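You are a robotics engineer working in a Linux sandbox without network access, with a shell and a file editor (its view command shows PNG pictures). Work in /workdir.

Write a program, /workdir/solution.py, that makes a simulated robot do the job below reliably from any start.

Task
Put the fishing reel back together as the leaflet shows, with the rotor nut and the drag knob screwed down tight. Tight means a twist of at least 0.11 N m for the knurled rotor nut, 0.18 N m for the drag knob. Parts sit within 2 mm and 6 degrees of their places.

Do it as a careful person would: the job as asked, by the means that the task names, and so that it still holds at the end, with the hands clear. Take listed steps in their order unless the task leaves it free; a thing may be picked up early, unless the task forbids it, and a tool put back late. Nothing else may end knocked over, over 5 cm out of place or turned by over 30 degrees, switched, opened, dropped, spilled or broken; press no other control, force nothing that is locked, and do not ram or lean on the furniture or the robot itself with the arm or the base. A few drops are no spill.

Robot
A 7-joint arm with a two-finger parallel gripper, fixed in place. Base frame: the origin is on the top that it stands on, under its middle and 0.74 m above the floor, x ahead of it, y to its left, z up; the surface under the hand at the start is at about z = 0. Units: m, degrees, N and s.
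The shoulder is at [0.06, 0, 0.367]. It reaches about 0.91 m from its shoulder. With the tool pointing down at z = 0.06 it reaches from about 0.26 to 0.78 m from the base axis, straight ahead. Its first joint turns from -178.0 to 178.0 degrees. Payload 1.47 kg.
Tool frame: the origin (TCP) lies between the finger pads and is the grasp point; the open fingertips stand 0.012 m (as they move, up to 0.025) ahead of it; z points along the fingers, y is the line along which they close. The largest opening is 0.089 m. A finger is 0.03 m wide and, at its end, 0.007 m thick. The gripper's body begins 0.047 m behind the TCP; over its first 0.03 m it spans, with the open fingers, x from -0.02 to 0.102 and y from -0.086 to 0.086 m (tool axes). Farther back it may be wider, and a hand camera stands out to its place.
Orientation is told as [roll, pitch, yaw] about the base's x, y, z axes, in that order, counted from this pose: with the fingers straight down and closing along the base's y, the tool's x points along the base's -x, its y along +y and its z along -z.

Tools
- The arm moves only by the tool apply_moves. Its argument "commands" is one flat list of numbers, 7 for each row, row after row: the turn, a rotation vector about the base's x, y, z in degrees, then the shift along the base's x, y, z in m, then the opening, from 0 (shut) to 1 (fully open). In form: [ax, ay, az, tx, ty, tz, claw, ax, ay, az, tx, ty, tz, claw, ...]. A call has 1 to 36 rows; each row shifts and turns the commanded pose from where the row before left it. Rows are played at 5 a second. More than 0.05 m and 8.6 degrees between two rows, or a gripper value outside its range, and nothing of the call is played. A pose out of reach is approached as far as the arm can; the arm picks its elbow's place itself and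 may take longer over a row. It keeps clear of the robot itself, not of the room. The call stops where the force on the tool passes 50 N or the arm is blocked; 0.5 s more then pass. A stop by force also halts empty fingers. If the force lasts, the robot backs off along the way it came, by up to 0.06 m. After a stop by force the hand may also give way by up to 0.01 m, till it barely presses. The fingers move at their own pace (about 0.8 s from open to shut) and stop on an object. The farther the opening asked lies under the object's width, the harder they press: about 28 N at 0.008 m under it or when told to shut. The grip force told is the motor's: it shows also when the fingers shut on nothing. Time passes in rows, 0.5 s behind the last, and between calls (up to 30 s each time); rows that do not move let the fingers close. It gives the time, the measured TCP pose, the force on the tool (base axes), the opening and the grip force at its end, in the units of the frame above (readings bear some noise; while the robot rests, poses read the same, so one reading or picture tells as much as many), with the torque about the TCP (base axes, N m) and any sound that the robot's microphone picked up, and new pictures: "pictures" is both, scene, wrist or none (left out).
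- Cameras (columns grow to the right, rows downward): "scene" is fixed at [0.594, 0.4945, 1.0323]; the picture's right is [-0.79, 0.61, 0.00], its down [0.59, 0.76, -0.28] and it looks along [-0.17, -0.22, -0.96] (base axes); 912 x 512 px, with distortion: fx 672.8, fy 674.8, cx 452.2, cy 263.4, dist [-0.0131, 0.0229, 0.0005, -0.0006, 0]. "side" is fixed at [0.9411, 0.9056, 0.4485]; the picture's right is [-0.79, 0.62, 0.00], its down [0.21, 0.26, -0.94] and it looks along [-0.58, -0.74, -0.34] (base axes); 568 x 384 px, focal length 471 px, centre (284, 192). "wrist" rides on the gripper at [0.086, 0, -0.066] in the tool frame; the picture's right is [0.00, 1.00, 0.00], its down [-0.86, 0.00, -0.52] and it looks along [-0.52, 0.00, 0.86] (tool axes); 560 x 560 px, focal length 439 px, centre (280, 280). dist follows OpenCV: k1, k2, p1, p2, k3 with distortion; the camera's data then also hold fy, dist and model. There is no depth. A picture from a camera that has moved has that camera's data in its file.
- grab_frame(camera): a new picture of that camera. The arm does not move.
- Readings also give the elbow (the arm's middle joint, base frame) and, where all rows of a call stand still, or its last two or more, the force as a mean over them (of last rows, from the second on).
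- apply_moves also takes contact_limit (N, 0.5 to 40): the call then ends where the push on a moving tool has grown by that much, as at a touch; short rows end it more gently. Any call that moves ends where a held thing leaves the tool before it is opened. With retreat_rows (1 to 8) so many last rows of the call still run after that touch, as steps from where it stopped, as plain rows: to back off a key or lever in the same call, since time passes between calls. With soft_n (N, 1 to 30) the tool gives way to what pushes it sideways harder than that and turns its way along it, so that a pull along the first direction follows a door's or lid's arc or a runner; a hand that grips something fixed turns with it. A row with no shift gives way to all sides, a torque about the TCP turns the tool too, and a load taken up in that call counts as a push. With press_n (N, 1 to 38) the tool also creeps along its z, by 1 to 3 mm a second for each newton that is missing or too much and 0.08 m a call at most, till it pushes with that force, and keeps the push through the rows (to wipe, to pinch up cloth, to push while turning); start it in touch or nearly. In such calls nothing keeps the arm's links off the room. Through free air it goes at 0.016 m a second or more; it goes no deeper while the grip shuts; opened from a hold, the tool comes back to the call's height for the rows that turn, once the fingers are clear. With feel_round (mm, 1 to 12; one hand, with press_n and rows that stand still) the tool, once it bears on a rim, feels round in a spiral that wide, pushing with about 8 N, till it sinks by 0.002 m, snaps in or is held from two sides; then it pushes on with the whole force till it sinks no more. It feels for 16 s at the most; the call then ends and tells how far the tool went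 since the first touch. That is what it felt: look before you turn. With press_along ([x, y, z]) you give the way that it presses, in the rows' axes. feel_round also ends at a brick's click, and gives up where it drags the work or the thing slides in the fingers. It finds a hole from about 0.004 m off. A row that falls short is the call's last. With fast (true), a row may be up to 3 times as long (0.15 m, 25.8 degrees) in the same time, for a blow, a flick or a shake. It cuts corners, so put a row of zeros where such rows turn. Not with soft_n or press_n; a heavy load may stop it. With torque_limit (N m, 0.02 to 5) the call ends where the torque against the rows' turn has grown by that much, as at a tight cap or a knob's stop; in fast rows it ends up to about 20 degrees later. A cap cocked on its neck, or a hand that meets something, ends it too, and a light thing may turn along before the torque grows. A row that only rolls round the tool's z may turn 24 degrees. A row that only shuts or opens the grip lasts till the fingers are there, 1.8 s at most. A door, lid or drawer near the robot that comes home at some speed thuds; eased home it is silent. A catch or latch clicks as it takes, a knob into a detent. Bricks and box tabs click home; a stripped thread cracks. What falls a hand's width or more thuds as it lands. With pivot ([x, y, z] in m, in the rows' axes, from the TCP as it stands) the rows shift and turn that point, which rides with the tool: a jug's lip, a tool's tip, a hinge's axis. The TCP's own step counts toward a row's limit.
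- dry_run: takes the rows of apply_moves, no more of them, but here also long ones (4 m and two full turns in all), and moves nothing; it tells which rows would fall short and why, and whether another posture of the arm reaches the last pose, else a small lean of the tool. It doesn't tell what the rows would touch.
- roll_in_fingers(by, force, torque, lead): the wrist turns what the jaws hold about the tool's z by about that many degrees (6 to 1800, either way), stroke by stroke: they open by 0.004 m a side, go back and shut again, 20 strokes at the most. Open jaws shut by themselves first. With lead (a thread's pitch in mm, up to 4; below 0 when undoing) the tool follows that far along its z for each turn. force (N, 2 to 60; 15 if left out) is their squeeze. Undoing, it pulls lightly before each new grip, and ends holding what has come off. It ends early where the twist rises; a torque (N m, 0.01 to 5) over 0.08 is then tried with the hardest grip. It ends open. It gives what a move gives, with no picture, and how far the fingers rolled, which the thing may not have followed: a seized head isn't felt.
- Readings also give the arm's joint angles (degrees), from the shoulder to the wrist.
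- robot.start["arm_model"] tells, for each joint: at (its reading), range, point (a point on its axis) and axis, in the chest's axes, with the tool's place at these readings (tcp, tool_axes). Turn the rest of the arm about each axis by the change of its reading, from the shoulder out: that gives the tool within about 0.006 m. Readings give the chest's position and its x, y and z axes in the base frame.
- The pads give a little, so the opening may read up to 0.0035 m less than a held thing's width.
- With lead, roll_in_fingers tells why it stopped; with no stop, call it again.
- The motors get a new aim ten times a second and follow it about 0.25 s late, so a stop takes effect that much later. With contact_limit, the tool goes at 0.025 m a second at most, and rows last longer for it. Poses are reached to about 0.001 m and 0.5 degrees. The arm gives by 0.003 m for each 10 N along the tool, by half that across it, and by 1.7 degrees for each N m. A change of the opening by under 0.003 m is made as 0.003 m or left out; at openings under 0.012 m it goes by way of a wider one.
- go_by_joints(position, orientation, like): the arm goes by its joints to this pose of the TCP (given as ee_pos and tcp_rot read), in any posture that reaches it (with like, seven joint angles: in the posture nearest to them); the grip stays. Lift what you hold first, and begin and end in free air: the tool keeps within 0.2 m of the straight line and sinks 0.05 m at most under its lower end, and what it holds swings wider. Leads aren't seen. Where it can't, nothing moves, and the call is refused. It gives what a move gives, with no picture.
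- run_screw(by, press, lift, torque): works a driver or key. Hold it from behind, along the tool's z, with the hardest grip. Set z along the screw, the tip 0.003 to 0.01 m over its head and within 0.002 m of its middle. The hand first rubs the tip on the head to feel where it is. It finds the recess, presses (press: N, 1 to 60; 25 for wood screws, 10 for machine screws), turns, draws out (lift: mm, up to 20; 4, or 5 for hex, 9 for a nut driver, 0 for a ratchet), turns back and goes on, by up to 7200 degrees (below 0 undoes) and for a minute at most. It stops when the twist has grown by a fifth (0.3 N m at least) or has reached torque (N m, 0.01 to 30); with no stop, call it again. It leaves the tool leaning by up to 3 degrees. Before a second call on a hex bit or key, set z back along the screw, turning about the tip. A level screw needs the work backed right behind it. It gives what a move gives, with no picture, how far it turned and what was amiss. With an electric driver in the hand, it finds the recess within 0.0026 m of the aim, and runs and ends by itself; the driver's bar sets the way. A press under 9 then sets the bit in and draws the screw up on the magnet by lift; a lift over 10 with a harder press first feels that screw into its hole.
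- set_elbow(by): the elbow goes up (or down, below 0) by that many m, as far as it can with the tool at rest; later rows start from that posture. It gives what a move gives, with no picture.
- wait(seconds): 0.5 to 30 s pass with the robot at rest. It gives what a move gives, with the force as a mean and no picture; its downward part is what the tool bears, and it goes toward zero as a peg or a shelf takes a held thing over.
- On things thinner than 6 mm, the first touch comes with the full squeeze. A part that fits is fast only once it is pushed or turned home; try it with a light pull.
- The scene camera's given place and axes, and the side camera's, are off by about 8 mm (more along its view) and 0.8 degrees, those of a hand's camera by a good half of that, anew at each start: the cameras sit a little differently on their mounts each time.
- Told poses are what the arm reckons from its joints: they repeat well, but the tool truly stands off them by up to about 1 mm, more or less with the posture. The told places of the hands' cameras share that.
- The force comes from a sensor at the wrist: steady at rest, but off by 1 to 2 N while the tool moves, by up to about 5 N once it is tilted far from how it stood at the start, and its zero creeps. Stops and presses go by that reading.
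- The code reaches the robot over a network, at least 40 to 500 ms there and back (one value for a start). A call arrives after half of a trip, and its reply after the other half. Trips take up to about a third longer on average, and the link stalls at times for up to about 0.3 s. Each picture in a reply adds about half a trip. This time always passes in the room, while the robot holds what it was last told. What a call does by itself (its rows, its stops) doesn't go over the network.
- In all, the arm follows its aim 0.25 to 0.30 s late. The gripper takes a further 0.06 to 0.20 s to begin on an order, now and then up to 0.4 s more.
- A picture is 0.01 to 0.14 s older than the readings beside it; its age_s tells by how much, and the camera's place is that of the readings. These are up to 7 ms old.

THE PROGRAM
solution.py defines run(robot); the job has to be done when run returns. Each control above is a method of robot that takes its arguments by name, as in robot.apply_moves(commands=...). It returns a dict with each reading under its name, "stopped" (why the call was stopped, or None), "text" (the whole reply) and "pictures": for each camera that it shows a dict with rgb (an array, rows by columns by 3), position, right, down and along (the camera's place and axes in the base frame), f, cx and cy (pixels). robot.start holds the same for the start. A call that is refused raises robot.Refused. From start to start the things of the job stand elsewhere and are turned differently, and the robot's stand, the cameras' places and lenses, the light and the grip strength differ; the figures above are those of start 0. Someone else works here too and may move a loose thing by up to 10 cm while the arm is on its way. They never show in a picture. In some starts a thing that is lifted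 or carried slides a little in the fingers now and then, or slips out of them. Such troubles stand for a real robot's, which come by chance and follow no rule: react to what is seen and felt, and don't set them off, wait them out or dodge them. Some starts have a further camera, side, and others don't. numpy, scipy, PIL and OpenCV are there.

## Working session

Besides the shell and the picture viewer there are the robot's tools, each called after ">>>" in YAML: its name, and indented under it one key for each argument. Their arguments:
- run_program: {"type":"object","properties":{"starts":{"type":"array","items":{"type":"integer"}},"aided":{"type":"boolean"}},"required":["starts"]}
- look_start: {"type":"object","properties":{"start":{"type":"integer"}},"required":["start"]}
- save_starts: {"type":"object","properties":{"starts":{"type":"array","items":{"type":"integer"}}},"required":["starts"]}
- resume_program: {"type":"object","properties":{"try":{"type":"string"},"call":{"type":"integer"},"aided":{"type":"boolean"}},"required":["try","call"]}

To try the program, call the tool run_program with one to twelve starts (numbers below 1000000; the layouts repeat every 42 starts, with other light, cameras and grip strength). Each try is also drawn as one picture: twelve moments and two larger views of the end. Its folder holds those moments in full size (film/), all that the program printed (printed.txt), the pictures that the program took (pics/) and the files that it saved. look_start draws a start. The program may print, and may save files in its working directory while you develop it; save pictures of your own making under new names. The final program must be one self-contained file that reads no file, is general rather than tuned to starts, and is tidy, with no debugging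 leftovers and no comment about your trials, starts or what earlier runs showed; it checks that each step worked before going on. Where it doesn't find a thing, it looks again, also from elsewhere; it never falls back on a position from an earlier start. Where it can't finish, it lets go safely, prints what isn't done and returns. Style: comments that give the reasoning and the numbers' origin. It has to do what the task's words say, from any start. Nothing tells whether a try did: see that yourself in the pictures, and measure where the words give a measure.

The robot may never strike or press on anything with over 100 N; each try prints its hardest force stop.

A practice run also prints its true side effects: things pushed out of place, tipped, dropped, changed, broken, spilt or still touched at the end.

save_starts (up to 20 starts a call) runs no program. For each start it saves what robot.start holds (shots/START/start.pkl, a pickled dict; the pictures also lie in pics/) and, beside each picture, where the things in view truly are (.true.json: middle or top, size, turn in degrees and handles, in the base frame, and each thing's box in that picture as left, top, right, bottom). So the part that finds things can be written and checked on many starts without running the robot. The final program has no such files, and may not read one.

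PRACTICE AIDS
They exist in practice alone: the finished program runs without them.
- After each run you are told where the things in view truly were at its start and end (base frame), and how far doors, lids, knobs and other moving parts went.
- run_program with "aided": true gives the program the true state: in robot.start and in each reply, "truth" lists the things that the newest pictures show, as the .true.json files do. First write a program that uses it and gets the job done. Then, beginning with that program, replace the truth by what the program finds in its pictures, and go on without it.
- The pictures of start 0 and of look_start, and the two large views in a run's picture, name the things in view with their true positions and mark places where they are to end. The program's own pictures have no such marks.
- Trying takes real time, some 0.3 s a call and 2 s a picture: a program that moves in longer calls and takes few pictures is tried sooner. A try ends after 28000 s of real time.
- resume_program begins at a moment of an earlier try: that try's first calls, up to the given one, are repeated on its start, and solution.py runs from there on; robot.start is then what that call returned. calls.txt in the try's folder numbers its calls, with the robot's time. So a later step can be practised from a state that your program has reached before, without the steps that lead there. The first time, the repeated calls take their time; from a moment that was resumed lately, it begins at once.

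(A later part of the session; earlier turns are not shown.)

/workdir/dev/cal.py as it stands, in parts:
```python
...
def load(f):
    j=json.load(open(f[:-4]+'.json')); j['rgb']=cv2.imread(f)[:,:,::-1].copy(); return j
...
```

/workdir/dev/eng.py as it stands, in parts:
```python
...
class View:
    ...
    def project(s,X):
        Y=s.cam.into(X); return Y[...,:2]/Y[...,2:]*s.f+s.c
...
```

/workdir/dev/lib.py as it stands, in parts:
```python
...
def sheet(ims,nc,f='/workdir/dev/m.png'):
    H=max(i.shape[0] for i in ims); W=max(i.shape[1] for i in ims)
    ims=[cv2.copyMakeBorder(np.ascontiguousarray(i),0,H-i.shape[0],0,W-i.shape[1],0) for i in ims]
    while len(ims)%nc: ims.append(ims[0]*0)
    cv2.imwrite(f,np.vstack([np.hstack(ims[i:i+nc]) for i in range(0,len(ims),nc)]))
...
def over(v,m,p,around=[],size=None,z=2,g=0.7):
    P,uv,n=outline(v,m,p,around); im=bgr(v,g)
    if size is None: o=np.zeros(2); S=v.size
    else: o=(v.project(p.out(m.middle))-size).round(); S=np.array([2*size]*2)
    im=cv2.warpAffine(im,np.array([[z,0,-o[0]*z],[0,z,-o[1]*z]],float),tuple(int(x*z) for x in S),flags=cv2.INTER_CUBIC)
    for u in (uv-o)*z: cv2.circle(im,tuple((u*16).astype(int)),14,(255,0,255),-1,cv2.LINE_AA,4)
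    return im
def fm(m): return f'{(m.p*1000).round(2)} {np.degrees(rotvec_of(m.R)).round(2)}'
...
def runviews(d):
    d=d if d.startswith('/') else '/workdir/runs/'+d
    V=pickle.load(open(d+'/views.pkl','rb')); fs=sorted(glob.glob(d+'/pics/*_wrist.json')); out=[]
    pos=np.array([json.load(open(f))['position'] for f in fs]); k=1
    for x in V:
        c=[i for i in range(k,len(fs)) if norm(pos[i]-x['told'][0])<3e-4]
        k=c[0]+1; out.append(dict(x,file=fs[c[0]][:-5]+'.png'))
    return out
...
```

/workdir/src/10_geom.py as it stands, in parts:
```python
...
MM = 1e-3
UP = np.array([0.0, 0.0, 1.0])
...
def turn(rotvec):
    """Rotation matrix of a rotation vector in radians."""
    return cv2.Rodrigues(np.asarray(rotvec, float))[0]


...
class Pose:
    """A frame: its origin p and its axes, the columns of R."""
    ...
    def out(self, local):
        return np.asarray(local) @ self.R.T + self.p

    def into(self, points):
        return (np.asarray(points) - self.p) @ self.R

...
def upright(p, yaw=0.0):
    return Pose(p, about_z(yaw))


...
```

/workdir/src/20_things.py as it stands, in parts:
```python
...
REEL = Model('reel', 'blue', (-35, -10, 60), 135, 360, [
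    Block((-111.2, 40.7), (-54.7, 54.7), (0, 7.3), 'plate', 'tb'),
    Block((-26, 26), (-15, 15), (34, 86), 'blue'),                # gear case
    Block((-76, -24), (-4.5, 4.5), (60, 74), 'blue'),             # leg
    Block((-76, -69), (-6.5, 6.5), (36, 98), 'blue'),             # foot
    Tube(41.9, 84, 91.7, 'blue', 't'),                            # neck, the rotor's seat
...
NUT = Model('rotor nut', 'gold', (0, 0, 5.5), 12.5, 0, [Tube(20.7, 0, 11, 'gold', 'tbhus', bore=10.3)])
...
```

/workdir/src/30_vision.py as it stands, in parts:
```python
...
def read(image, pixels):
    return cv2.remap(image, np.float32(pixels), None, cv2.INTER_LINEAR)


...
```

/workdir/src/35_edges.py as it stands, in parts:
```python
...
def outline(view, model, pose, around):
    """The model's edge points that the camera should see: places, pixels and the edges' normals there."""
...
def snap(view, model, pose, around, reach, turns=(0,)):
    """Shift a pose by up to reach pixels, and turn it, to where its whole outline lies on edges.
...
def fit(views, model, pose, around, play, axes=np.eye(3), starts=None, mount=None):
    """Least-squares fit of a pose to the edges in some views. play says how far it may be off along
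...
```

View /workdir/dev/m.png

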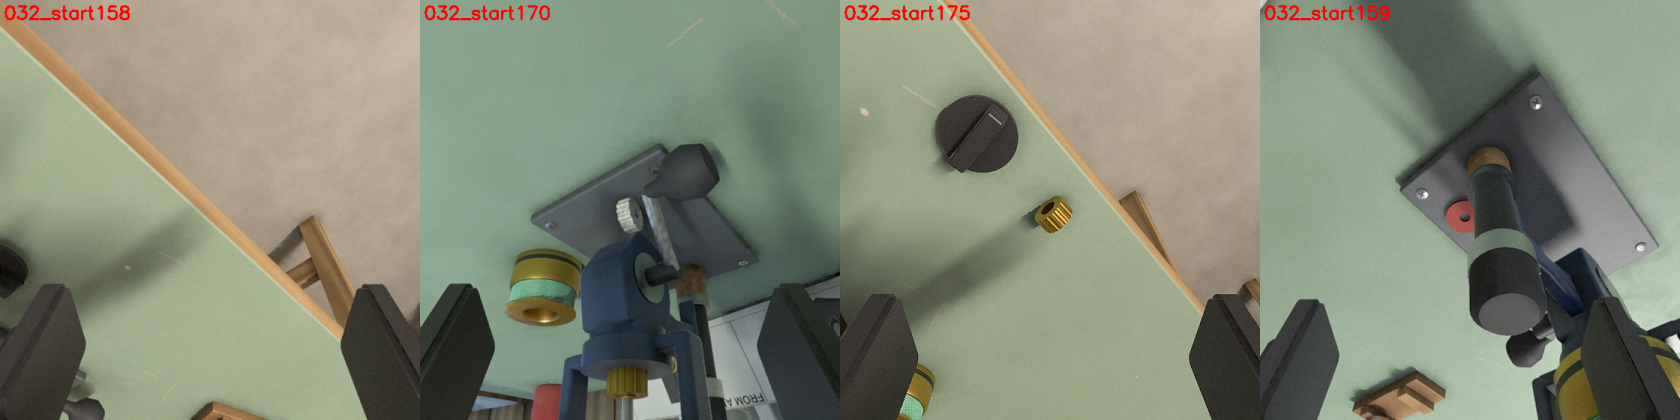

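```bash
cd /workdir && python3 - <<'E'
import pickle,glob
V=pickle.load(open('runs/032_start175/views.pkl','rb'))
for i,x in enumerate(V):
    for t in x['truth'] or []:
        if 'nut' in t['name'] and i>=36 and i<64: print(i,x['t'],t['centre'],t['yaw'],t['tilt'],t['foot_top_z'])
print()
# all runs: parts that ended on the shaft upside down
for d in sorted(glob.glob('runs/02[3-9]*')+glob.glob('runs/032*')):
    try: V=pickle.load(open(d+'/views.pkl','rb'))
    except Exception: continue
    last={}
    for x in V:
        for t in x['truth'] or []:
            if t['centre'][2]>0.09 and t['name']!='leaflet': last[t['name']]=t
    o=[(k,t['centre'][2],t['tilt']) for k,t in last.items() if t['tilt']>5]
    if o: print(d,o)
E
grep -e 'slid rotor nut' -e 'on shaft rotor nut' runs/032_start175/log.txt | sed 's/stopped.*as the/TOUCH/' | cut -c1-150 | tail -22
```

```text
36 356.4 [0.5, -0.32, 0.01] -147.0 90 [-0.004, 0.023]
37 362.2 [0.5, -0.32, 0.01] -147.0 90 [-0.004, 0.023]
38 377.0 [0.5, -0.32, 0.01] -147.0 90 [-0.004, 0.023]
39 394.5 [0.27, -0.344, 0.175] -8.0 178 [0.169, 0.181]
40 404.8 [0.265, -0.345, 0.116] 8.0 180 [0.11, 0.121]
41 409.1 [0.265, -0.345, 0.116] 8.0 180 [0.11, 0.121]
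42 413.3 [0.265, -0.345, 0.116] 8.0 180 [0.11, 0.121]
43 419.4 [0.265, -0.345, 0.116] 8.0 180 [0.11, 0.121]
44 431.7 [0.266, -0.346, 0.174] 11.0 180 [0.168, 0.179]
45 441.7 [0.265, -0.345, 0.116] 11.0 180 [0.11, 0.121]
46 445.9 [0.265, -0.345, 0.116] 11.0 180 [0.11, 0.121]
47 450.1 [0.265, -0.345, 0.116] 11.0 180 [0.11, 0.121]
48 456.1 [0.265, -0.345, 0.116] 11.0 180 [0.11, 0.121]
49 468.2 [0.266, -0.346, 0.169] 11.0 180 [0.163, 0.174]
50 477.8 [0.265, -0.345, 0.116] 11.0 180 [0.11, 0.121]
51 481.9 [0.265, -0.345, 0.116] 11.0 180 [0.11, 0.121]
52 486.1 [0.265, -0.345, 0.116] 11.0 180 [0.11, 0.121]
53 492.2 [0.265, -0.345, 0.116] 11.0 180 [0.11, 0.121]
54 504.3 [0.266, -0.346, 0.168] 11.0 180 [0.163, 0.174]
55 515.5 [0.265, -0.345, 0.116] 11.0 180 [0.11, 0.121]
56 519.7 [0.265, -0.345, 0.116] 11.0 180 [0.11, 0.121]
57 523.9 [0.265, -0.345, 0.116] 11.0 180 [0.11, 0.121]
58 530.0 [0.265, -0.345, 0.116] 11.0 180 [0.11, 0.121]
59 542.5 [0.266, -0.346, 0.168] 11.0 180 [0.163, 0.174]
60 559.4 [0.265, -0.345, 0.116] 10.0 180 [0.11, 0.121]
61 563.5 [0.265, -0.345, 0.116] 10.0 180 [0.11, 0.121]
62 567.7 [0.265, -0.345, 0.116] 10.0 180 [0.11, 0.121]
63 573.8 [0.265, -0.345, 0.116] 10.0 180 [0.11, 0.121]

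runs/029_start159 [('click gear', 0.121, 180)]
runs/029_start169 [('click gear', 0.12, 180)]
runs/029_start171 [('click gear', 0.12, 180)]
runs/029_start173 [('fiber drag washer', 0.136, 180)]
runs/032_start166 [('knurled rotor nut', 0.116, 180)]
runs/032_start170 [('knurled rotor nut', 0.116, 180)]
runs/032_start175 [('knurled rotor nut', 0.168, 180)]
 639.7 on shaft rotor nut [0.48 0.58 0.59 0.46 0.39] 0.5305 0.5939 <265.6 -345.4 116.4 y18.1>
 643.8 on shaft rotor nut [0.75 0.72 0.72 0.51 0.48] 0.5358 0.75 <265.1 -345.2 113.9 y18.1>
 647.9 on shaft rotor nut [0.76 0.7 0.68 0.45 0.49] 0.4855 0.756 <265.5 -345.8 113.8 y18.1>
 671.6 slid rotor nut 5 TOUCH <265.2 -344.6 113.6 y18.1 tilt 0.1> <265.7 -345.4 110.1 y18.1> [-0.5 -0.2 0.2] 0.0191
 675.4 on shaft rotor nut [0.53 0.63 0.68 0.52 0.4] 0.5537 0.68 <265.5 -345.5 116.6 y18.1>
 679.6 on shaft rotor nut [0.75 0.72 0.7 0.51 0.5] 0.5137 0.7463 <265.3 -345.4 113.2 y18.1>
 683.7 on shaft rotor nut [0.73 0.68 0.68 0.49 0.49] 0.4834 0.7267 <265.7 -345.7 113.4 y18.1>
 706.9 slid rotor nut 5 TOUCH <265.6 -345.8 119.2 y18.0 tilt 0.1> <265.7 -345.4 110.1 y18.1> [-0.2 -0.6 0.3] 0.0191
 708.3 slid rotor nut 10 TOUCH  <265.6 -345.8 118.9 y18.0 tilt 0.1> <265.7 -345.4 110.1 y18.1> [-0.1 -0.5 -0.5] 0.0191
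 715.5 slid rotor nut None None <264.8 -344.1 112.8 y18.4 tilt 0.6> <265.7 -345.4 110.1 y18.1> [0.1 -0.6 -0.3] 0.0191
 719.6 on shaft rotor nut [0.51 0.6 0.64 0.47 0.45] 0.5314 0.6379 <265.6 -345.5 116.6 y18.1>
 723.7 on shaft rotor nut [0.75 0.75 0.71 0.5 0.45] 0.5132 0.7506 <265.4 -345.6 114.6 y18.1>
 727.9 on shaft rotor nut [0.73 0.68 0.67 0.48 0.45] 0.4728 0.7265 <265.5 -345.7 113.7 y18.1>
 751.3 slid rotor nut 5 TOUCH <265.3 -345.0 118.4 y18.0 tilt 0.1> <265.7 -345.4 110.1 y18.1> [0.1 -0.3 -0.5] 0.0191
 753.0 slid rotor nut 10 TOUCH  <265.1 -344.6 113.5 y18.0 tilt 0.4> <265.7 -345.4 110.1 y18.1> [-1.8 2.4 1.6] 0.0191
 756.8 on shaft rotor nut [0.5 0.62 0.65 0.45 0.45] 0.5206 0.6467 <265.8 -345.4 116.7 y18.1>
 761.0 on shaft rotor nut [0.74 0.7 0.68 0.54 0.5] 0.5096 0.7366 <265.3 -345.4 113.8 y18.1>
 765.1 on shaft rotor nut [0.74 0.68 0.67 0.49 0.5] 0.4756 0.7397 <265.6 -345.8 113.6 y18.1>
 788.8 slid rotor nut 5 TOUCH <265.0 -344.5 113.7 y18.1 tilt 0.1> <265.7 -345.4 110.1 y18.1> [-1.5 1.8 1.7] 0.0191
 792.8 on shaft rotor nut [0.52 0.63 0.67 0.49 0.44] 0.5423 0.6701 <265.5 -345.5 116.7 y18.1>
 797.0 on shaft rotor nut [0.73 0.68 0.7 0.46 0.44] 0.4745 0.7327 <265.4 -345.5 113.5 y18.1>
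 801.1 on shaft rotor nut [0.73 0.67 0.68 0.51 0.5] 0.4722 0.7296 <265.6 -345.8 113.6 y18.1>
```

```bash
cd /workdir && for s in 170 166; do grep -v -e ' notice ' -e TEXT -e LOOK runs/032_start$s/log.txt | sed -n '/===== rotor nut/,/===== click/p' | sed 's/stopped in row [0-9]*: the force on the tool changed by as much as was asked; the commanded pose now lies on the row.s line, as far along as the/TOUCH/' | cut -c1-150 | awk '/ turned /{n++; if(n%4) next} {print}' | head -42;  echo; done; python3 - <<'E'
import pickle,glob
for s in (170,166):
  V=pickle.load(open(f'runs/032_start{s}/views.pkl','rb'))
  for i,x in enumerate(V):
    for t in x['truth'] or []:
        if 'nut' in t['name'] and t['centre'][2]>.05: print(s,i,x['t'],t['centre'],t['yaw'],t['tilt'],t['foot_top_z'])
E
```

```text
 145.5 ===== rotor nut
 145.5 plan rotor nut <457.4 67.9 -0.0 y0.0> <457.4 67.9 26.9 y-165.0 lean 0.0> 0 [-0 -0 1] True False
 158.3 down rotor nut None <458.7 67.9 27.4 y-165.2 lean 0.3> <458.4 67.8 26.9 y-165.0 lean 0.0> [-0.3 -0.4 -0.3]
 159.8 gripped 0.0208 27.7 [-0.3 -0.2 -0.2]
 165.7 !!! INJECTED rotor nut <476.5 133.5 134.4 y-162.4 lean 0.4>
 165.7 !!! TROUBLE injected drop <476.5 133.5 134.4 y-162.4 lean 0.4> 0.0076
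 166.9 hunt rotor nut [476.1 133.3 0] 0.32
 180.5 examined rotor nut 2 0.8031 <452.9 100.6 -0.3 y-0.0> [452.9 100.6 5.232]
 180.5 plan rotor nut <452.9 100.6 0.0 y-0.0> <452.9 100.6 26.9 y-225.0 lean 0.0> 0 [-0 -0 1] True False
 192.7 straightened <446.3 78.8 319.2 y74.3 lean 0.2> [11 -14 0 133 0 61 117]
 202.8 down rotor nut None <452.9 101.0 26.9 y-225.1 lean 0.2> <452.9 100.6 26.9 y-225.0 lean 0.0> [-0.4 -0.4 0]
 204.2 gripped 0.0208 27.8 [-0.3 -0.3 0]
 210.9 in hand rotor nut 0 -> [0.4 -0.3 0.1] [-0 -0 -0]
 217.1 slid rotor nut 5 TOUCH <483.1 204.9 110.3 y65.4 tilt 0.1> <483.0 204.8 110.0 y65.3> [0 0 0.1] 0.0204
 221.1 on shaft rotor nut [0.83 0.77 0.53 0.54 0.37] 0.663 0.8288 <483.1 204.6 110.2 y65.3>
 229.4 stroke 1 0.11 0.0196 [-1.5 -2.6 0.7] [0.02 0.03 -0.02] [-15 24 41 128 -27 37 -147]
 239.4   turned -321 -321 False 0.1091 0.0276 [-0.1 0 -0.1] [0 0.01 -0.01] [-12 24 38 128 -25 36 -136]
 240.8 stroke 2 0.1091 0.0196 [0.2 -2.2 0.1] [0 0.02 0.02] [-12 24 38 128 -25 36 -136]
 251.9 stroke 3 0.1082 0.0196 [0.4 -0.8 -0.1] [0.04 0.06 0.01] [-12 24 38 128 -25 36 -136]
 256.0   turned 298.4 298.4 False 0.1074 0.0196 [-0.7 -2.1 1.1] [0.02 0.05 -0.01] [40 19 -14 129 8 33 138]
 265.1 stroke 4 0.1073 0.0196 [0.2 -2.5 0] [0.01 0.01 0.01] [-12 24 38 128 -25 36 -136]
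 270.5   turned 23.9 23.9 False 0.1064 0.0196 [-0.4 -0.3 0.8] [0.12 0.02 0.02] [44 20 -18 128 11 33 160]
 276.8 stroke 5 0.1064 0.0196 [-0.1 -1.6 0.1] [0.07 -0.01 0.01] [-12 24 38 128 -25 36 -136]
 286.6   turned -322 -322 False 0.1055 0.0276 [-0.2 -0.5 -0.2] [0.1 -0.01 0.01] [-12 24 38 128 -26 35 -136]
 288.0 stroke 6 0.1055 0.0196 [-0.4 -2.1 0] [0.08 0.02 0.01] [-12 24 38 128 -26 35 -136]
 298.9 stroke 7 0.1046 0.0196 [0.1 -1.7 0.1] [0.02 0.04 0.02] [-12 24 38 128 -26 36 -135]
 300.2   turned 43.28 43.28 False 0.1045 0.0196 [-0.3 0 -0.1] [0.06 0.01 -0.01] [-4 22 30 128 -20 34 -96]
 309.4   turned 3 3 False 0.1039 0.0196 [-0.1 -0.1 0] [0.03 0.02 0.17] [33 20 -7 128 4 32 99]
 328.1 held rotor nut 0.1943 0.1039
 332.0 on shaft rotor nut [0.73 0.67 0.49 0.46 0.36] 0.5606 0.7288 <483.0 204.8 104.3 y94.6>
 332.0 ===== click gear

 292.7 ===== rotor nut
 292.7 plan rotor nut <259.2 85.9 -0.0 y0.0> <261.9 87.5 29.2 y-150.0 lean 8.0> 0 [0.1205 0.06959 0.9903] True False
 309.9 down rotor nut None <261.8 87.3 29.2 y-149.8 lean 8.0> <262.2 87.6 29.2 y-150.0 lean 8.0> [-0.4 0 0.1]
 311.5 gripped 0.0196 27.7 [-0.5 -0.1 0.1]
 320.8 !!! INJECTED rotor nut <369.6 265.0 198.8 y-136.9 lean 8.0>
 320.8 !!! TROUBLE injected drop <369.6 265.0 198.8 y-136.9 lean 8.0> 0.0076
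 324.0 on shaft rotor nut [0.42 0.33 0.31 0.27 0.25] -0.8339 0.4238 <368.1 262.9 112.0 y13.1>
 328.4 on shaft rotor nut [0.41 0.37 0.34 0.27 0.33] -0.8373 0.4109 <368.0 262.7 113.0 y13.1>
 332.7 on shaft rotor nut [0.42 0.39 0.35 0.31 0.28] -0.8056 0.4166 <368.3 263.2 110.7 y13.1>
 332.7 hunt rotor nut [305.4 387.7 28.35] 0.25
 342.0 hunt rotor nut [313.1 420.5 28.35] 0.25
 347.2 hunt rotor nut [295 194.9 0.03223] 0.32
 363.3 straightened <409.6 84.2 319.4 y-44.1 lean 0.2> [14 -21 -0 139 -0 62 -122]
 369.1 examined rotor nut 2 0.8689 <378.2 89.8 10.0 y175.7 tilt 90.0> [372.7 90.14 9.964]
 369.1 plan rotor nut <378.2 89.8 10.3 y175.7 tilt 90.0> <386.9 89.4 31.5 y-183.1 lean 32.0> 0 [0.5291 -0.02864 0.848] True False
 382.2 down rotor nut None <386.6 89.8 31.2 y-183.0 lean 32.2> <386.9 89.4 31.5 y-183.1 lean 32.0> [-0.9 0.3 -0.5]
 383.7 gripped 0.0196 27.9 [-0.9 0.3 -0.6]
 392.4 in hand rotor nut 0 -> [0.4 -0.3 0.7] [-0 0 -0]
 398.4 slid rotor nut 5 None <368.1 263.5 111.7 y118.0> <368.2 263.0 112.5 y118.0> [-1.3 0.6 -1.5] 0.0196
 402.6 on shaft rotor nut [0.83 0.76 0.72 0.63 0.59] 0.7923 0.8283 <368.1 262.9 110.8 y118.0>
 410.6 straightened <378.7 243.6 320.3 y-62.2 lean 0.1> [37 -13 0 132 0 61 -81]
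 421.3 stroke 1 0.11 0.0193 [-0.5 1.2 -0.1] [-0.01 -0.07 0] [11 10 28 142 -10 29 -156]
 431.4   turned -323 -323 False 0.1091 0.0277 [-0.5 0.1 -0.3] [-0.03 -0.09 0.01] [11 11 28 142 -10 29 -152]
 432.7 stroke 2 0.1091 0.0204 [-1.1 1.6 -0.1] [-0.01 -0.07 0] [11 11 28 142 -10 29 -152]
 444.2 stroke 3 0.1082 0.0204 [-0.6 0.1 -0.1] [-0.05 -0.14 -0.01] [11 11 29 142 -11 28 -151]
 448.6   turned 313.3 313.3 False 0.1074 0.0196 [-0.9 0.3 -0.2] [0.01 -0.07 0.01] [48 10 -7 143 2 28 152]
 456.1 stroke 4 0.1073 0.0204 [-1.2 0.8 0.2] [-0.03 -0.1 -0.01] [10 11 29 142 -11 28 -151]
 461.6   turned 11.3 11.3 False 0.1064 0.0193 [-0.6 0.2 0.3] [-0.01 -0.07 0.03] [53 10 -12 143 5 28 162]
 468.1 stroke 5 0.1064 0.0204 [-1.6 -0.5 0.4] [-0.04 -0.09 -0.01] [13 11 26 142 -10 28 -151]
 478.6   turned -323 -323 False 0.1055 0.0277 [-0.7 0 0.2] [-0.02 -0.11 0.01] [11 11 28 142 -11 28 -151]
 480.1 stroke 6 0.1055 0.0204 [-0.6 0.1 0] [-0.01 -0.08 -0.01] [11 11 28 142 -11 28 -150]
 491.6 stroke 7 0.1046 0.0204 [-0.8 0.6 0.2] [0.05 -0.06 -0.02] [11 11 28 142 -11 28 -151]
 493.0   turned 49 49 False 0.1045 0.0193 [-1 0.6 0.2] [0.03 -0.11 0.02] [18 11 22 143 -8 28 -104]
 502.5   turned 3 3 False 0.1039 0.0196 [-0.4 -0.1 0] [0.02 -0.08 0.15] [43 10 -2 142 1 28 96]
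 522.5 held rotor nut 0.1857 0.1039
 527.1 on shaft rotor nut [0.61 0.54 0.36 0.36 0.27] 0.2413 0.6075 <368.2 263.0 104.1 y114.8>
 527.1 ===== click gear

170 19 210.9 [0.484, 0.205, 0.175] -149.0 180 [0.169, 0.181]
170 20 221.1 [0.484, 0.205, 0.116] -147.0 180 [0.11, 0.121]
166 32 392.4 [0.368, 0.263, 0.176] -84.0 180 [0.17, 0.181]
166 33 402.6 [0.368, 0.263, 0.116] -84.0 180 [0.11, 0.121]
```

```bash
cd /workdir && python3 - <<'E'
exec(open('/workdir/dev/lib.py').read())
V=runviews('032_start175'); ims=[]
for i in (40,41,42,45):
    v=load(V[i]); P=v.places; reel=P[REEL]; ar=[(a,b) for a,b in P.items() if a is not NUT]
    ims.append(over(v,NUT,upright(reel.p+UP*.110),ar,70,3))
V=runviews('032_start170'); 
for i in (20,21):
    v=load(V[i]); P=v.places; reel=P[REEL]; ar=[(a,b) for a,b in P.items() if a is not NUT]
    ims.append(over(v,NUT,upright(reel.p+UP*(.110 if i==20 else .104)),ar,70,3))
V=runviews('032_start166'); 
for i in (33,34):
    v=load(V[i]); P=v.places; reel=P[REEL]; ar=[(a,b) for a,b in P.items() if a is not NUT]
    ims.append(over(v,NUT,upright(reel.p+UP*(.110 if i==33 else .104)),ar,70,3))
sheet(ims,4)
E
```

```text
(no output)
```

View /workdir/dev/m.png

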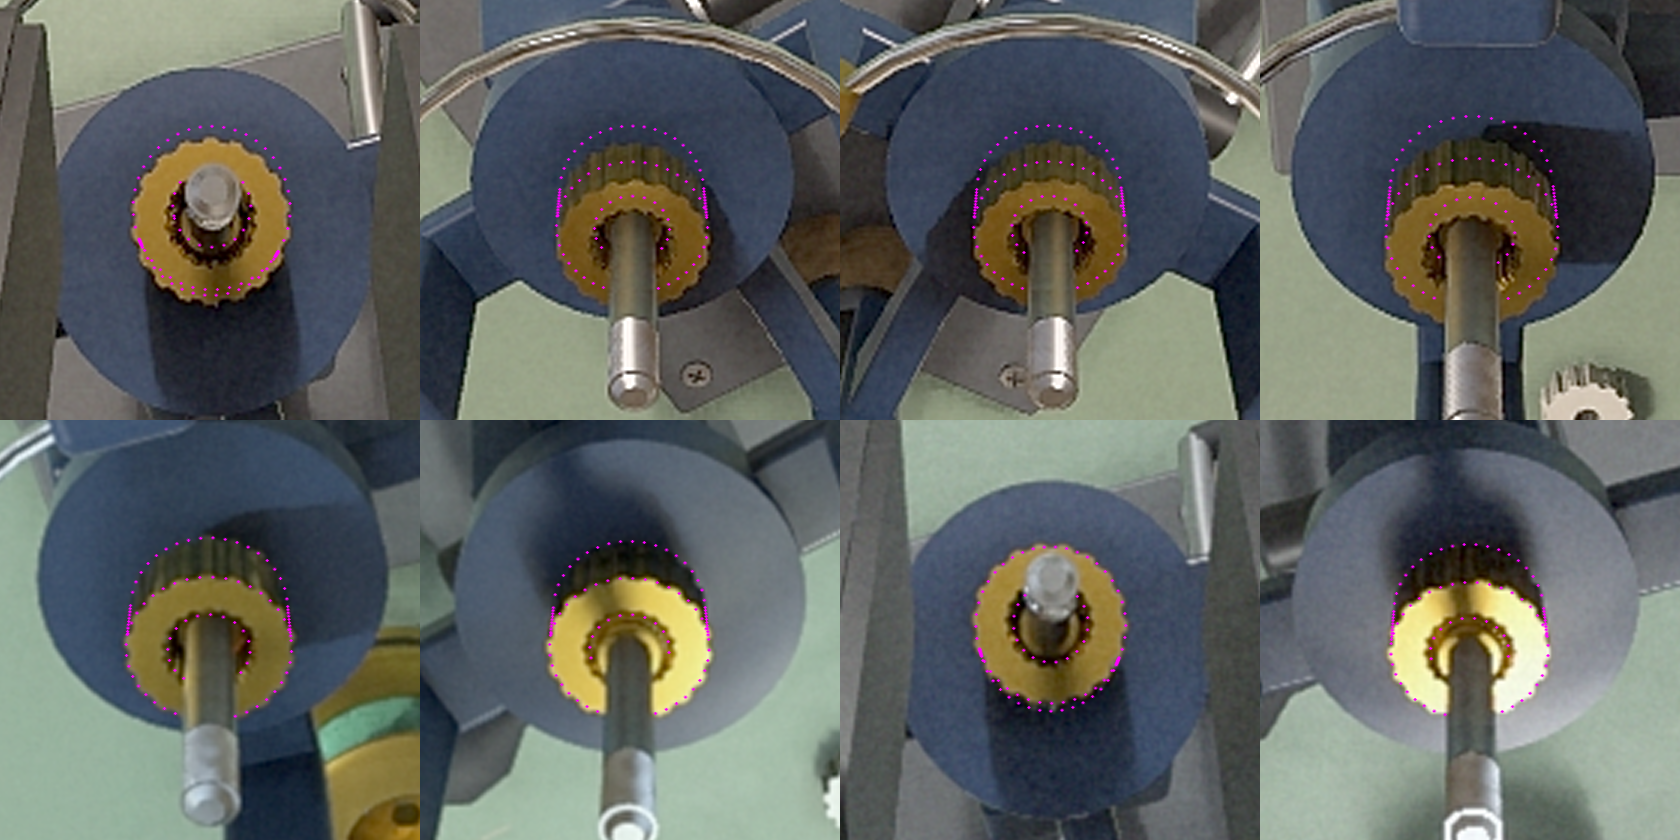

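```bash
cd /workdir && grep -e 'on shaft rotor \[' -e 'in hand rotor 0' -e 'slid rotor [0-9N]' runs/032_start175/log.txt | cut -c1-200; grep -h calibrated runs/02[4-9]*/log.txt runs/032*/log.txt | awk '{print $7}' | sort -n | tr '\n' ' '; python3 - <<'E'
exec(open('/workdir/dev/lib.py').read())
V=runviews('032_start175'); ims=[]
for i in range(1,42):
    v=load(V[i]); P=load(V[20]).places; reel=P[REEL]; v.camera=v.told@Pose(*V[20]['mount'])
    ar=[(a,b) for a,b in v.places.items() if a is not REEL]
    if len(outline(v,REEL,reel,ar)[0])>60:
        sc,p=snap(v,REEL,reel,ar,10); print(i,v.t,round(sc,2),(v.project(p.out(REEL.middle))-v.project(reel.out(REEL.middle))).round(1))
    if i in (1,2,3,4,5,6,14,40): ims.append(over(v,REEL,reel,ar,None,0.8))
sheet(ims,4)
E
```

```text
 133.3 in hand rotor 0 -> [-3.3 0.2 0.2] [-0 0.9 0.1]
 152.9 slid rotor 5 stopped in row 16: the force on the tool changed by as much as was asked; the commanded pose now lies on the row's line, as far along as the <267.2 -345.0 117.5 y33.1 tilt 0.2> <26
 154.2 slid rotor 10 stopped in row 3: the force on the tool changed by as much as was asked; the commanded pose now lies on the row's line, as far along as the  <267.0 -345.0 117.5 y33.1 tilt 0.4> <2
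 159.9 slid rotor None None <269.2 -343.1 92.7 y32.9 tilt 0.9> <265.7 -345.4 92.1 y33.1> [-0.1 -0.1 0.2] 0.0821
 163.8 on shaft rotor [0.54 0.57 0.47 0.43 0.36] 0.3136 0.5712 <267.3 -344.3 94.2 y32.7>
 171.9 on shaft rotor [0.8 0.73 0.77 0.57 0.55] 0.7781 0.7951 <265.3 -345.6 93.2 y32.4>
0.7804 0.7934 0.8025 0.8099 0.8108 0.8274 0.8322 0.8377 0.8514 0.8516 0.8531 0.8553 0.8566 0.8588 0.859 0.8619 0.8646 0.8664 0.8713 0.8775 0.8837 0.8844 0.8846 0.8866 0.8884 0.8944 0.8985 0.9001 0.9031 0.9053 0.9101 0.9116 0.9118 0.9121 0.9156 0.9171 0.9205 0.9212 0.9218 0.9222 0.9241 0.9242 0.9247 0.9259 0.927 0.9279 0.9287 0.9337 0.9341 0.9359 0.938 0.9397 0.9415 0.9435 0.9444 0.9471 0.9485 0.9539 1 8.8 0.85 [-0. -1.]
2 14.5 0.92 [0. 1.]
3 22.5 0.86 [ 0. -1.]
4 24.9 0.81 [-0.  0.]
5 29.3 0.77 [0. 1.]
6 33.8 0.83 [0. 7.]
8 80.6 0.87 [-1. -0.]
9 93.4 0.82 [-2.  2.]
10 102.1 0.93 [1. 2.]
12 133.3 0.83 [0. 5.]
13 163.8 0.71 [0. 0.]
14 171.9 0.77 [ 0. -1.]
16 196.3 0.9 [ 0. -1.]
17 200.5 0.91 [0. 0.]
18 204.8 0.9 [-0.  0.]
19 212.7 0.89 [-1. -0.]
24 271.9 0.96 [ 1. -3.]
30 320.7 0.92 [-1. -0.]
39 394.5 0.64 [ 1. -1.]
40 404.8 0.83 [ 0. -3.]
41 409.1 0.91 [1. 0.]
```

View /workdir/dev/m.png

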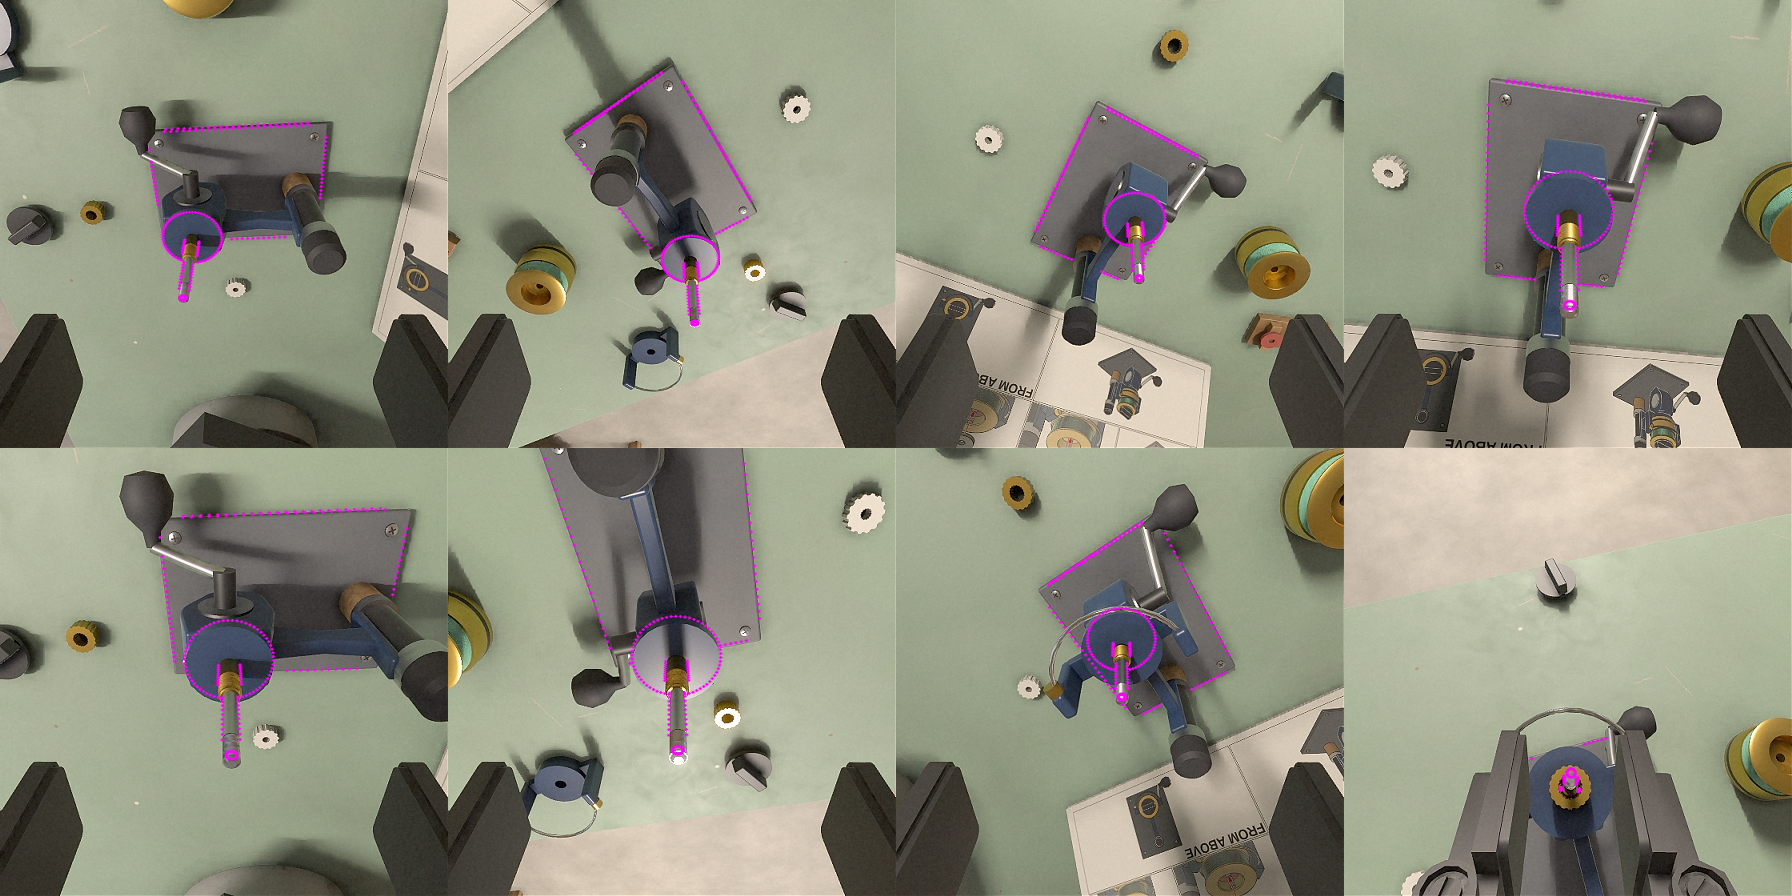

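```bash
cd /workdir
cat > dev/t12.py <<'E'
exec(open('/workdir/dev/lib.py').read())
def calviews(d):
    V=runviews(d); return [load(x) for x in V[1:7]], Pose(*V[7]['places']['reel']), Pose(*V[7]['mount'])
def setm(views,m):
    for v in views: v.camera=v.told@m
def allruns(): return [os.path.basename(d) for d in sorted(glob.glob('/workdir/runs/0*')) if os.path.exists(d+'/views.pkl') and len(glob.glob(d+'/pics/*wrist.png'))>8 and 'calibrated' in open(d+'/log.txt').read()]
if 't12' in sys.argv[0]:
  for d in allruns()[int(sys.argv[1])::2]:
    try: views,reel,m0=calviews(d)
    except Exception as e: print(d,'skip'); continue
    res=[]; t0=time.time()
    for dx,dy,dz in [(0,0,0),(0,4,0),(0,-4,0),(0,8,0),(0,-8,0),(4,0,0),(-4,0,0)]:
        m=m0@Pose(np.array([dx,dy,dz])*MM,turn(np.array([dy,-dx,0])/290)); setm(views,m); r=reel
        for k in range(2): r,sh,m=fit(views,REEL,r,[],(10,10,.5,0,0,5),mount=m)
        res.append((sh,r,m))
    sh,r,m=max(res,key=lambda x:x[0]); tcp=CAM_IN_TOOL.into([0,0,.02])
    print(d,np.round([x[0] for x in res],2),fm(m),'tcp shift',((m.out(tcp)-m0.out(tcp))*1000).round(1),'reel',((r.p-reel.p)*1000).round(1),f'{time.time()-t0:.0f}s',flush=True)
E
(python3 dev/t12.py 0 > /tmp/a0 &  python3 dev/t12.py 1 > /tmp/a1; wait); cat /tmp/a0 /tmp/a1 | sort | cut -c1-190
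```

```text
024_start100 [0.93 0.93 0.93 0.79 0.93 0.93 0.93] [-4.18 -1.61 -6.8 ] [-0.34  0.    0.34] tcp shift [-0. -0.  0.] reel [ 0.  0. -0.] 1s
024_start108 [0.93 0.93 0.93 0.8  0.93 0.93 0.93] [ 2.14  1.39 -3.86] [0.01 0.54 0.2 ] tcp shift [ 0.   0.1 -0.5] reel [-0.  -0.1 -0. ] 1s
024_start110 [0.93 0.93 0.93 0.82 0.94 0.94 0.93] [-4.57 -2.56 -4.76] [-0.15  0.52  0.41] tcp shift [ 0.  -0.  -0.2] reel [ 0. -0.  0.] 1s
024_start121 [0.85 0.86 0.85 0.74 0.85 0.85 0.85] [ 4.27 -0.42  2.32] [-0.16  0.25 -0.27] tcp shift [-0.   0.1  0.1] reel [ 0.1 -0.1  0. ] 1s
024_start122 [0.91 0.91 0.91 0.78 0.91 0.91 0.91] [3.61 0.68 3.31] [0.23 0.21 0.15] tcp shift [ 0.  -0.   0.1] reel [-0.  -0.  -0.1] 1s
024_start85 [0.93 0.93 0.92 0.8  0.93 0.92 0.92] [-2.86  3.26 -2.35] [0.14 0.06 0.56] tcp shift [-0.   0.1 -0. ] reel [-0.  -0.  -0.1] 1s
024_start86 [0.88 0.87 0.88 0.75 0.88 0.88 0.88] [-1.87 -0.98  6.76] [ 0.06  0.24 -0.2 ] tcp shift [-0. -0.  0.] reel [ 0. -0. -0.] 1s
024_start87 [0.94 0.93 0.93 0.78 0.93 0.93 0.93] [-0.55 -1.54  3.59] [-0.42 -0.05  0.14] tcp shift [-0.  0. -0.] reel [0. 0. 0.] 1s
024_start90 [0.89 0.89 0.89 0.73 0.89 0.89 0.89] [ 0.61  0.18 -1.28] [ 0.34  0.31 -0.25] tcp shift [-0.  0. -0.] reel [ 0. -0. -0.] 1s
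024_start95 [0.87 0.86 0.87 0.78 0.87 0.87 0.87] [ 0.61 -1.33 -7.63] [ 0.23  0.17 -0.16] tcp shift [ 0.  -0.1 -0.7] reel [ 0.   0.  -0.1] 1s
026_start126 [0.91 0.91 0.91 0.77 0.91 0.91 0.91] [ 0.19 -0.31  1.42] [-0.27 -0.16  0.47] tcp shift [-0. -0.  0.] reel [ 0.  0. -0.] 1s
026_start130 [0.94 0.93 0.93 0.84 0.93 0.92 0.93] [ 1.52  0.35 -2.88] [-0.22 -0.11  0.25] tcp shift [ 0.   0.1 -0.3] reel [ 0. -0. -0.] 1s
026_start131 [0.8  0.8  0.8  0.65 0.8  0.8  0.8 ] [-3.7  -3.02  0.83] [-0.46 -0.19 -0.48] tcp shift [0. 0. 0.] reel [0. 0. 0.] 1s
026_start133 [0.95 0.94 0.95 0.81 0.95 0.95 0.95] [0.06 3.63 5.75] [ 0.17 -0.   -0.3 ] tcp shift [0. 0. 0.] reel [-0.  0.  0.] 1s
026_start134 [0.92 0.92 0.92 0.8  0.92 0.92 0.92] [-0.23 -6.63 -8.42] [-0.05  0.38  0.42] tcp shift [ 0. -0. -0.] reel [ 0. -0.  0.] 1s
026_start135 [0.95 0.95 0.95 0.82 0.95 0.95 0.95] [-4.17  1.87 -0.6 ] [ 0.03  0.08 -0.05] tcp shift [-0. -0.  0.] reel [ 0.   0.  -0.1] 1s
026_start136 [0.86 0.84 0.86 0.76 0.86 0.86 0.86] [-5.85  2.24 -8.07] [-0.2   0.02  0.42] tcp shift [-0. -0. -0.] reel [ 0.  -0.  -0.1] 1s
026_start138 [0.94 0.94 0.94 0.83 0.94 0.94 0.94] [ 6.05  7.1  -8.05] [-0.31 -0.18  0.22] tcp shift [ 0.  -0.  -0.4] reel [-0.  -0.1 -0. ] 1s
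026_start139 [0.91 0.91 0.91 0.77 0.91 0.91 0.91] [ 0.73 -6.04 -3.34] [ 0.34 -0.57  0.13] tcp shift [-0.  0. -0.] reel [ 0. -0.  0.] 1s
026_start140 [0.92 0.92 0.92 0.8  0.92 0.92 0.92] [-0.43  0.52 -5.37] [ 0.05 -0.81  0.5 ] tcp shift [-0. -0.  0.] reel [-0.   0.  -0.1] 1s
026_start141 [0.88 0.87 0.87 0.75 0.88 0.87 0.88] [ 1.1   0.17 -2.89] [ 0.32 -0.07 -0.35] tcp shift [ 0.  0. -0.] reel [ 0. -0.  0.] 1s
026_start143 [0.94 0.93 0.93 0.8  0.94 0.94 0.94] [-0.87 -1.16 -0.31] [ 0.06 -0.17  0.04] tcp shift [-0. -0.  0.] reel [-0.  0. -0.] 1s
028_start144 [0.81 0.81 0.81 0.74 0.81 0.81 0.81] [ 2.43  5.17 -1.08] [ 0.05 -0.13  0.18] tcp shift [ 0. -0. -0.] reel [ 0.  0. -0.] 1s
028_start145 [0.94 0.92 0.94 0.83 0.94 0.94 0.94] [-6.95 -3.67  1.62] [-0.12 -0.27  0.04] tcp shift [-0.   0.  -0.3] reel [ 0.  0. -0.] 1s
028_start146 [0.87 0.89 0.86 0.78 0.86 0.87 0.86] [-0.61 -6.09 -9.96] [-0.09 -0.27 -0.33] tcp shift [ 0.1  0.  -1. ] reel [-0.   0.1 -0. ] 1s
028_start147 [0.94 0.94 0.94 0.85 0.94 0.94 0.94] [ 0.24  0.75 -4.95] [ 0.43 -0.23 -0.4 ] tcp shift [ 0.  0. -0.] reel [ 0.  0. -0.] 1s
028_start148 [0.84 0.84 0.84 0.73 0.84 0.84 0.84] [ 3.38  0.56 -7.55] [-0.03 -0.01  0.44] tcp shift [ 0.  -0.  -0.1] reel [ 0. -0. -0.] 1s
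028_start149 [0.92 0.8  0.92 0.81 0.92 0.92 0.92] [-1.63  2.34 11.89] [ 0.06 -0.13  0.41] tcp shift [0.  0.1 0.9] reel [ 0.  -0.1 -0. ] 1s
028_start151 [0.81 0.71 0.81 0.68 0.81 0.81 0.81] [-4.05 -1.18  5.85] [ 0.02  0.15 -0.2 ] tcp shift [ 0. -0.  0.] reel [-0. -0. -0.] 1s
028_start153 [0.89 0.89 0.89 0.76 0.89 0.89 0.89] [-1.95  6.1  -2.57] [ 0.51 -0.32  0.47] tcp shift [ 0.  0. -0.] reel [-0. -0. -0.] 1s
028_start154 [0.95 0.95 0.95 0.82 0.95 0.95 0.95] [ 2.12 -6.83  0.44] [-0.35  0.29 -0.02] tcp shift [-0.  0. -0.] reel [0. 0. 0.] 1s
028_start155 [0.9  0.9  0.9  0.88 0.9  0.9  0.9 ] [-3.07  4.43 -5.66] [ 0.42 -0.05 -0.26] tcp shift [ 0.   0.  -0.1] reel [ 0. -0.  0.] 1s
028_start156 [0.87 0.84 0.88 0.78 0.91 0.89 0.87] [-1.69  3.63  0.6 ] [-0.05  0.04 -0.26] tcp shift [-0.   0.  -0.9] reel [-0.1  0.  -0.1] 1s
028_start157 [0.9  0.9  0.9  0.8  0.95 0.9  0.9 ] [-4.62 -4.9  -5.56] [-0.07 -0.08  0.1 ] tcp shift [-0.  -0.1 -1.2] reel [-0.1  0.1 -0. ] 1s
029_start158 [0.86 0.86 0.86 0.77 0.86 0.86 0.86] [-0.03 -1.92  1.01] [-0.31 -0.5   0.17] tcp shift [-0.   0.   0.1] reel [0.  0.1 0. ] 1s
029_start159 [0.93 0.93 0.93 0.79 0.93 0.93 0.93] [ 2.81 -6.37 -6.34] [0.49 0.44 0.24] tcp shift [-0.   0.  -0.1] reel [-0. -0.  0.] 1s
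029_start160 [0.93 0.93 0.93 0.8  0.93 0.93 0.93] [ 1.06 -3.8   1.92] [ 0.23  0.52 -0.34] tcp shift [-0. -0.  0.] reel [ 0.  0. -0.] 1s
029_start162 [0.84 0.84 0.84 0.84 0.84 0.84 0.84] [-2.23  4.06 -4.96] [-0.11 -0.36 -0.34] tcp shift [ 0.   0.  -0.2] reel [-0. -0.  0.] 1s
029_start165 [0.91 0.9  0.91 0.76 0.91 0.91 0.91] [-0.55 -3.94  4.42] [-0.24 -0.33  0.14] tcp shift [ 0. -0.  0.] reel [-0.  0. -0.] 1s
029_start166 [0.92 0.92 0.92 0.78 0.92 0.92 0.92] [-1.99 -2.94  0.6 ] [ 0.08 -0.36 -0.04] tcp shift [ 0.  0. -0.] reel [0. 0. 0.] 1s
029_start168 [0.92 0.92 0.92 0.77 0.92 0.93 0.92] [ 1.01 -1.34 -6.43] [ 0.   -0.02  0.37] tcp shift [-0.  0. -0.] reel [-0. -0.  0.] 1s
029_start169 [0.85 0.85 0.85 0.7  0.85 0.85 0.85] [-1.49  0.59  1.5 ] [ 0.28 -0.29 -0.03] tcp shift [-0.  -0.   0.1] reel [-0.   0.  -0.1] 1s
029_start170 [0.86 0.86 0.86 0.69 0.86 0.86 0.86] [ 0.07 -0.01  3.7 ] [ 0.02  0.49 -0.12] tcp shift [-0.  0. -0.] reel [ 0. -0.  0.] 1s
029_start171 [0.78 0.78 0.78 0.59 0.79 0.79 0.79] [ 2.   -1.27  4.74] [-0.1  -0.36  0.57] tcp shift [-0.  -0.   0.1] reel [-0. -0. -0.] 1s
029_start172 [0.86 0.86 0.86 0.69 0.86 0.86 0.86] [-2.35 -0.4   4.29] [ 0.25  0.37 -0.23] tcp shift [-0.  0. -0.] reel [-0. -0.  0.] 1s
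029_start173 [0.94 0.94 0.94 0.78 0.94 0.94 0.94] [ 0.95  1.01 -6.39] [-0.03  0.37 -0.1 ] tcp shift [ 0.   0.1 -0.6] reel [-0.   0.   0.1] 1s
030_start146 [0.87 0.86 0.87 0.77 0.93 0.88 0.86] [-0.45 -6.26 -9.92] [-0.13 -0.34 -0.15] tcp shift [ 0.  -0.1 -1.1] reel [ 0.   0.1 -0.1] 1s
030_start153 [0.89 0.89 0.89 0.73 0.89 0.89 0.89] [-2.01  6.   -2.84] [ 0.47 -0.31  0.44] tcp shift [ 0.  0. -0.] reel [-0. -0. -0.] 1s
031_start146 [0.91 0.91 0.91 0.77 0.91 0.91 0.91] [ -0.72  -6.   -10.15] [-0.06 -0.24 -0.33] tcp shift [ 0.1  0.1 -1. ] reel [ 0.   0.2 -0. ] 1s
031_start153 [0.89 0.89 0.89 0.77 0.89 0.89 0.89] [-2.3   6.22 -2.86] [ 0.51 -0.24  0.15] tcp shift [0. 0. 0.] reel [-0. -0. -0.] 1s
032_start158 [0.92 0.92 0.92 0.79 0.92 0.92 0.92] [-0.29 -1.61  0.68] [-0.16 -0.43  0.01] tcp shift [ 0.  0. -0.] reel [0.  0.  0.1] 1s
032_start159 [0.92 0.92 0.92 0.8  0.92 0.92 0.93] [ 2.71 -6.73 -6.69] [0.41 0.47 0.26] tcp shift [-0. -0.  0.] reel [-0.  0. -0.] 1s
032_start160 [0.93 0.93 0.93 0.81 0.92 0.93 0.93] [ 1.51 -3.97  2.03] [ 0.19  0.39 -0.19] tcp shift [-0.  -0.   0.1] reel [-0.  0. -0.] 1s
032_start165 [0.89 0.89 0.89 0.75 0.89 0.89 0.89] [-0.99 -3.87  4.51] [-0.23 -0.22  0.05] tcp shift [-0.  0. -0.] reel [-0. -0.  0.] 1s
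032_start166 [0.92 0.92 0.92 0.8  0.92 0.92 0.92] [-2.07 -3.09  0.37] [ 0.06 -0.35 -0.04] tcp shift [ 0.  0. -0.] reel [-0. -0.  0.] 1s
032_start168 [0.92 0.92 0.92 0.81 0.92 0.92 0.92] [ 1.23 -1.32 -6.27] [ 0.04 -0.05  0.61] tcp shift [-0. -0.  0.] reel [ 0.  0. -0.] 1s
032_start170 [0.85 0.86 0.86 0.73 0.86 0.86 0.86] [ 0.19 -0.04  3.4 ] [ 0.01  0.47 -0.05] tcp shift [0. 0. 0.] reel [-0.  0.  0.] 1s
032_start172 [0.84 0.84 0.84 0.69 0.84 0.84 0.84] [-1.79 -0.62  4.31] [ 0.19  0.23 -0.05] tcp shift [-0.  0. -0.] reel [-0. -0.  0.] 1s
032_start173 [0.95 0.95 0.95 0.81 0.95 0.95 0.95] [ 0.88  1.16 -6.29] [ 0.01  0.39 -0.11] tcp shift [-0.   0.  -0.1] reel [0. 0. 0.] 1s
032_start174 [0.93 0.93 0.93 0.84 0.93 0.93 0.93] [-1.51 -4.   -5.9 ] [-0.19  0.02 -0.23] tcp shift [ 0.   0.  -0.3] reel [ 0.1 -0.1 -0. ] 1s
032_start175 [0.82 0.8  0.96 0.69 0.96 0.82 0.83] [-1.39 -2.56  8.14] [0.1  0.02 0.05] tcp shift [-0.2 -3.6 -1.2] reel [ 0.1 -0.   0. ] 1s
032_start176 [0.94 0.95 0.94 0.82 0.94 0.94 0.94] [0.61 0.75 2.05] [0.05 0.   0.09] tcp shift [-0.  0. -0.] reel [0. 0. 0.] 1s
```

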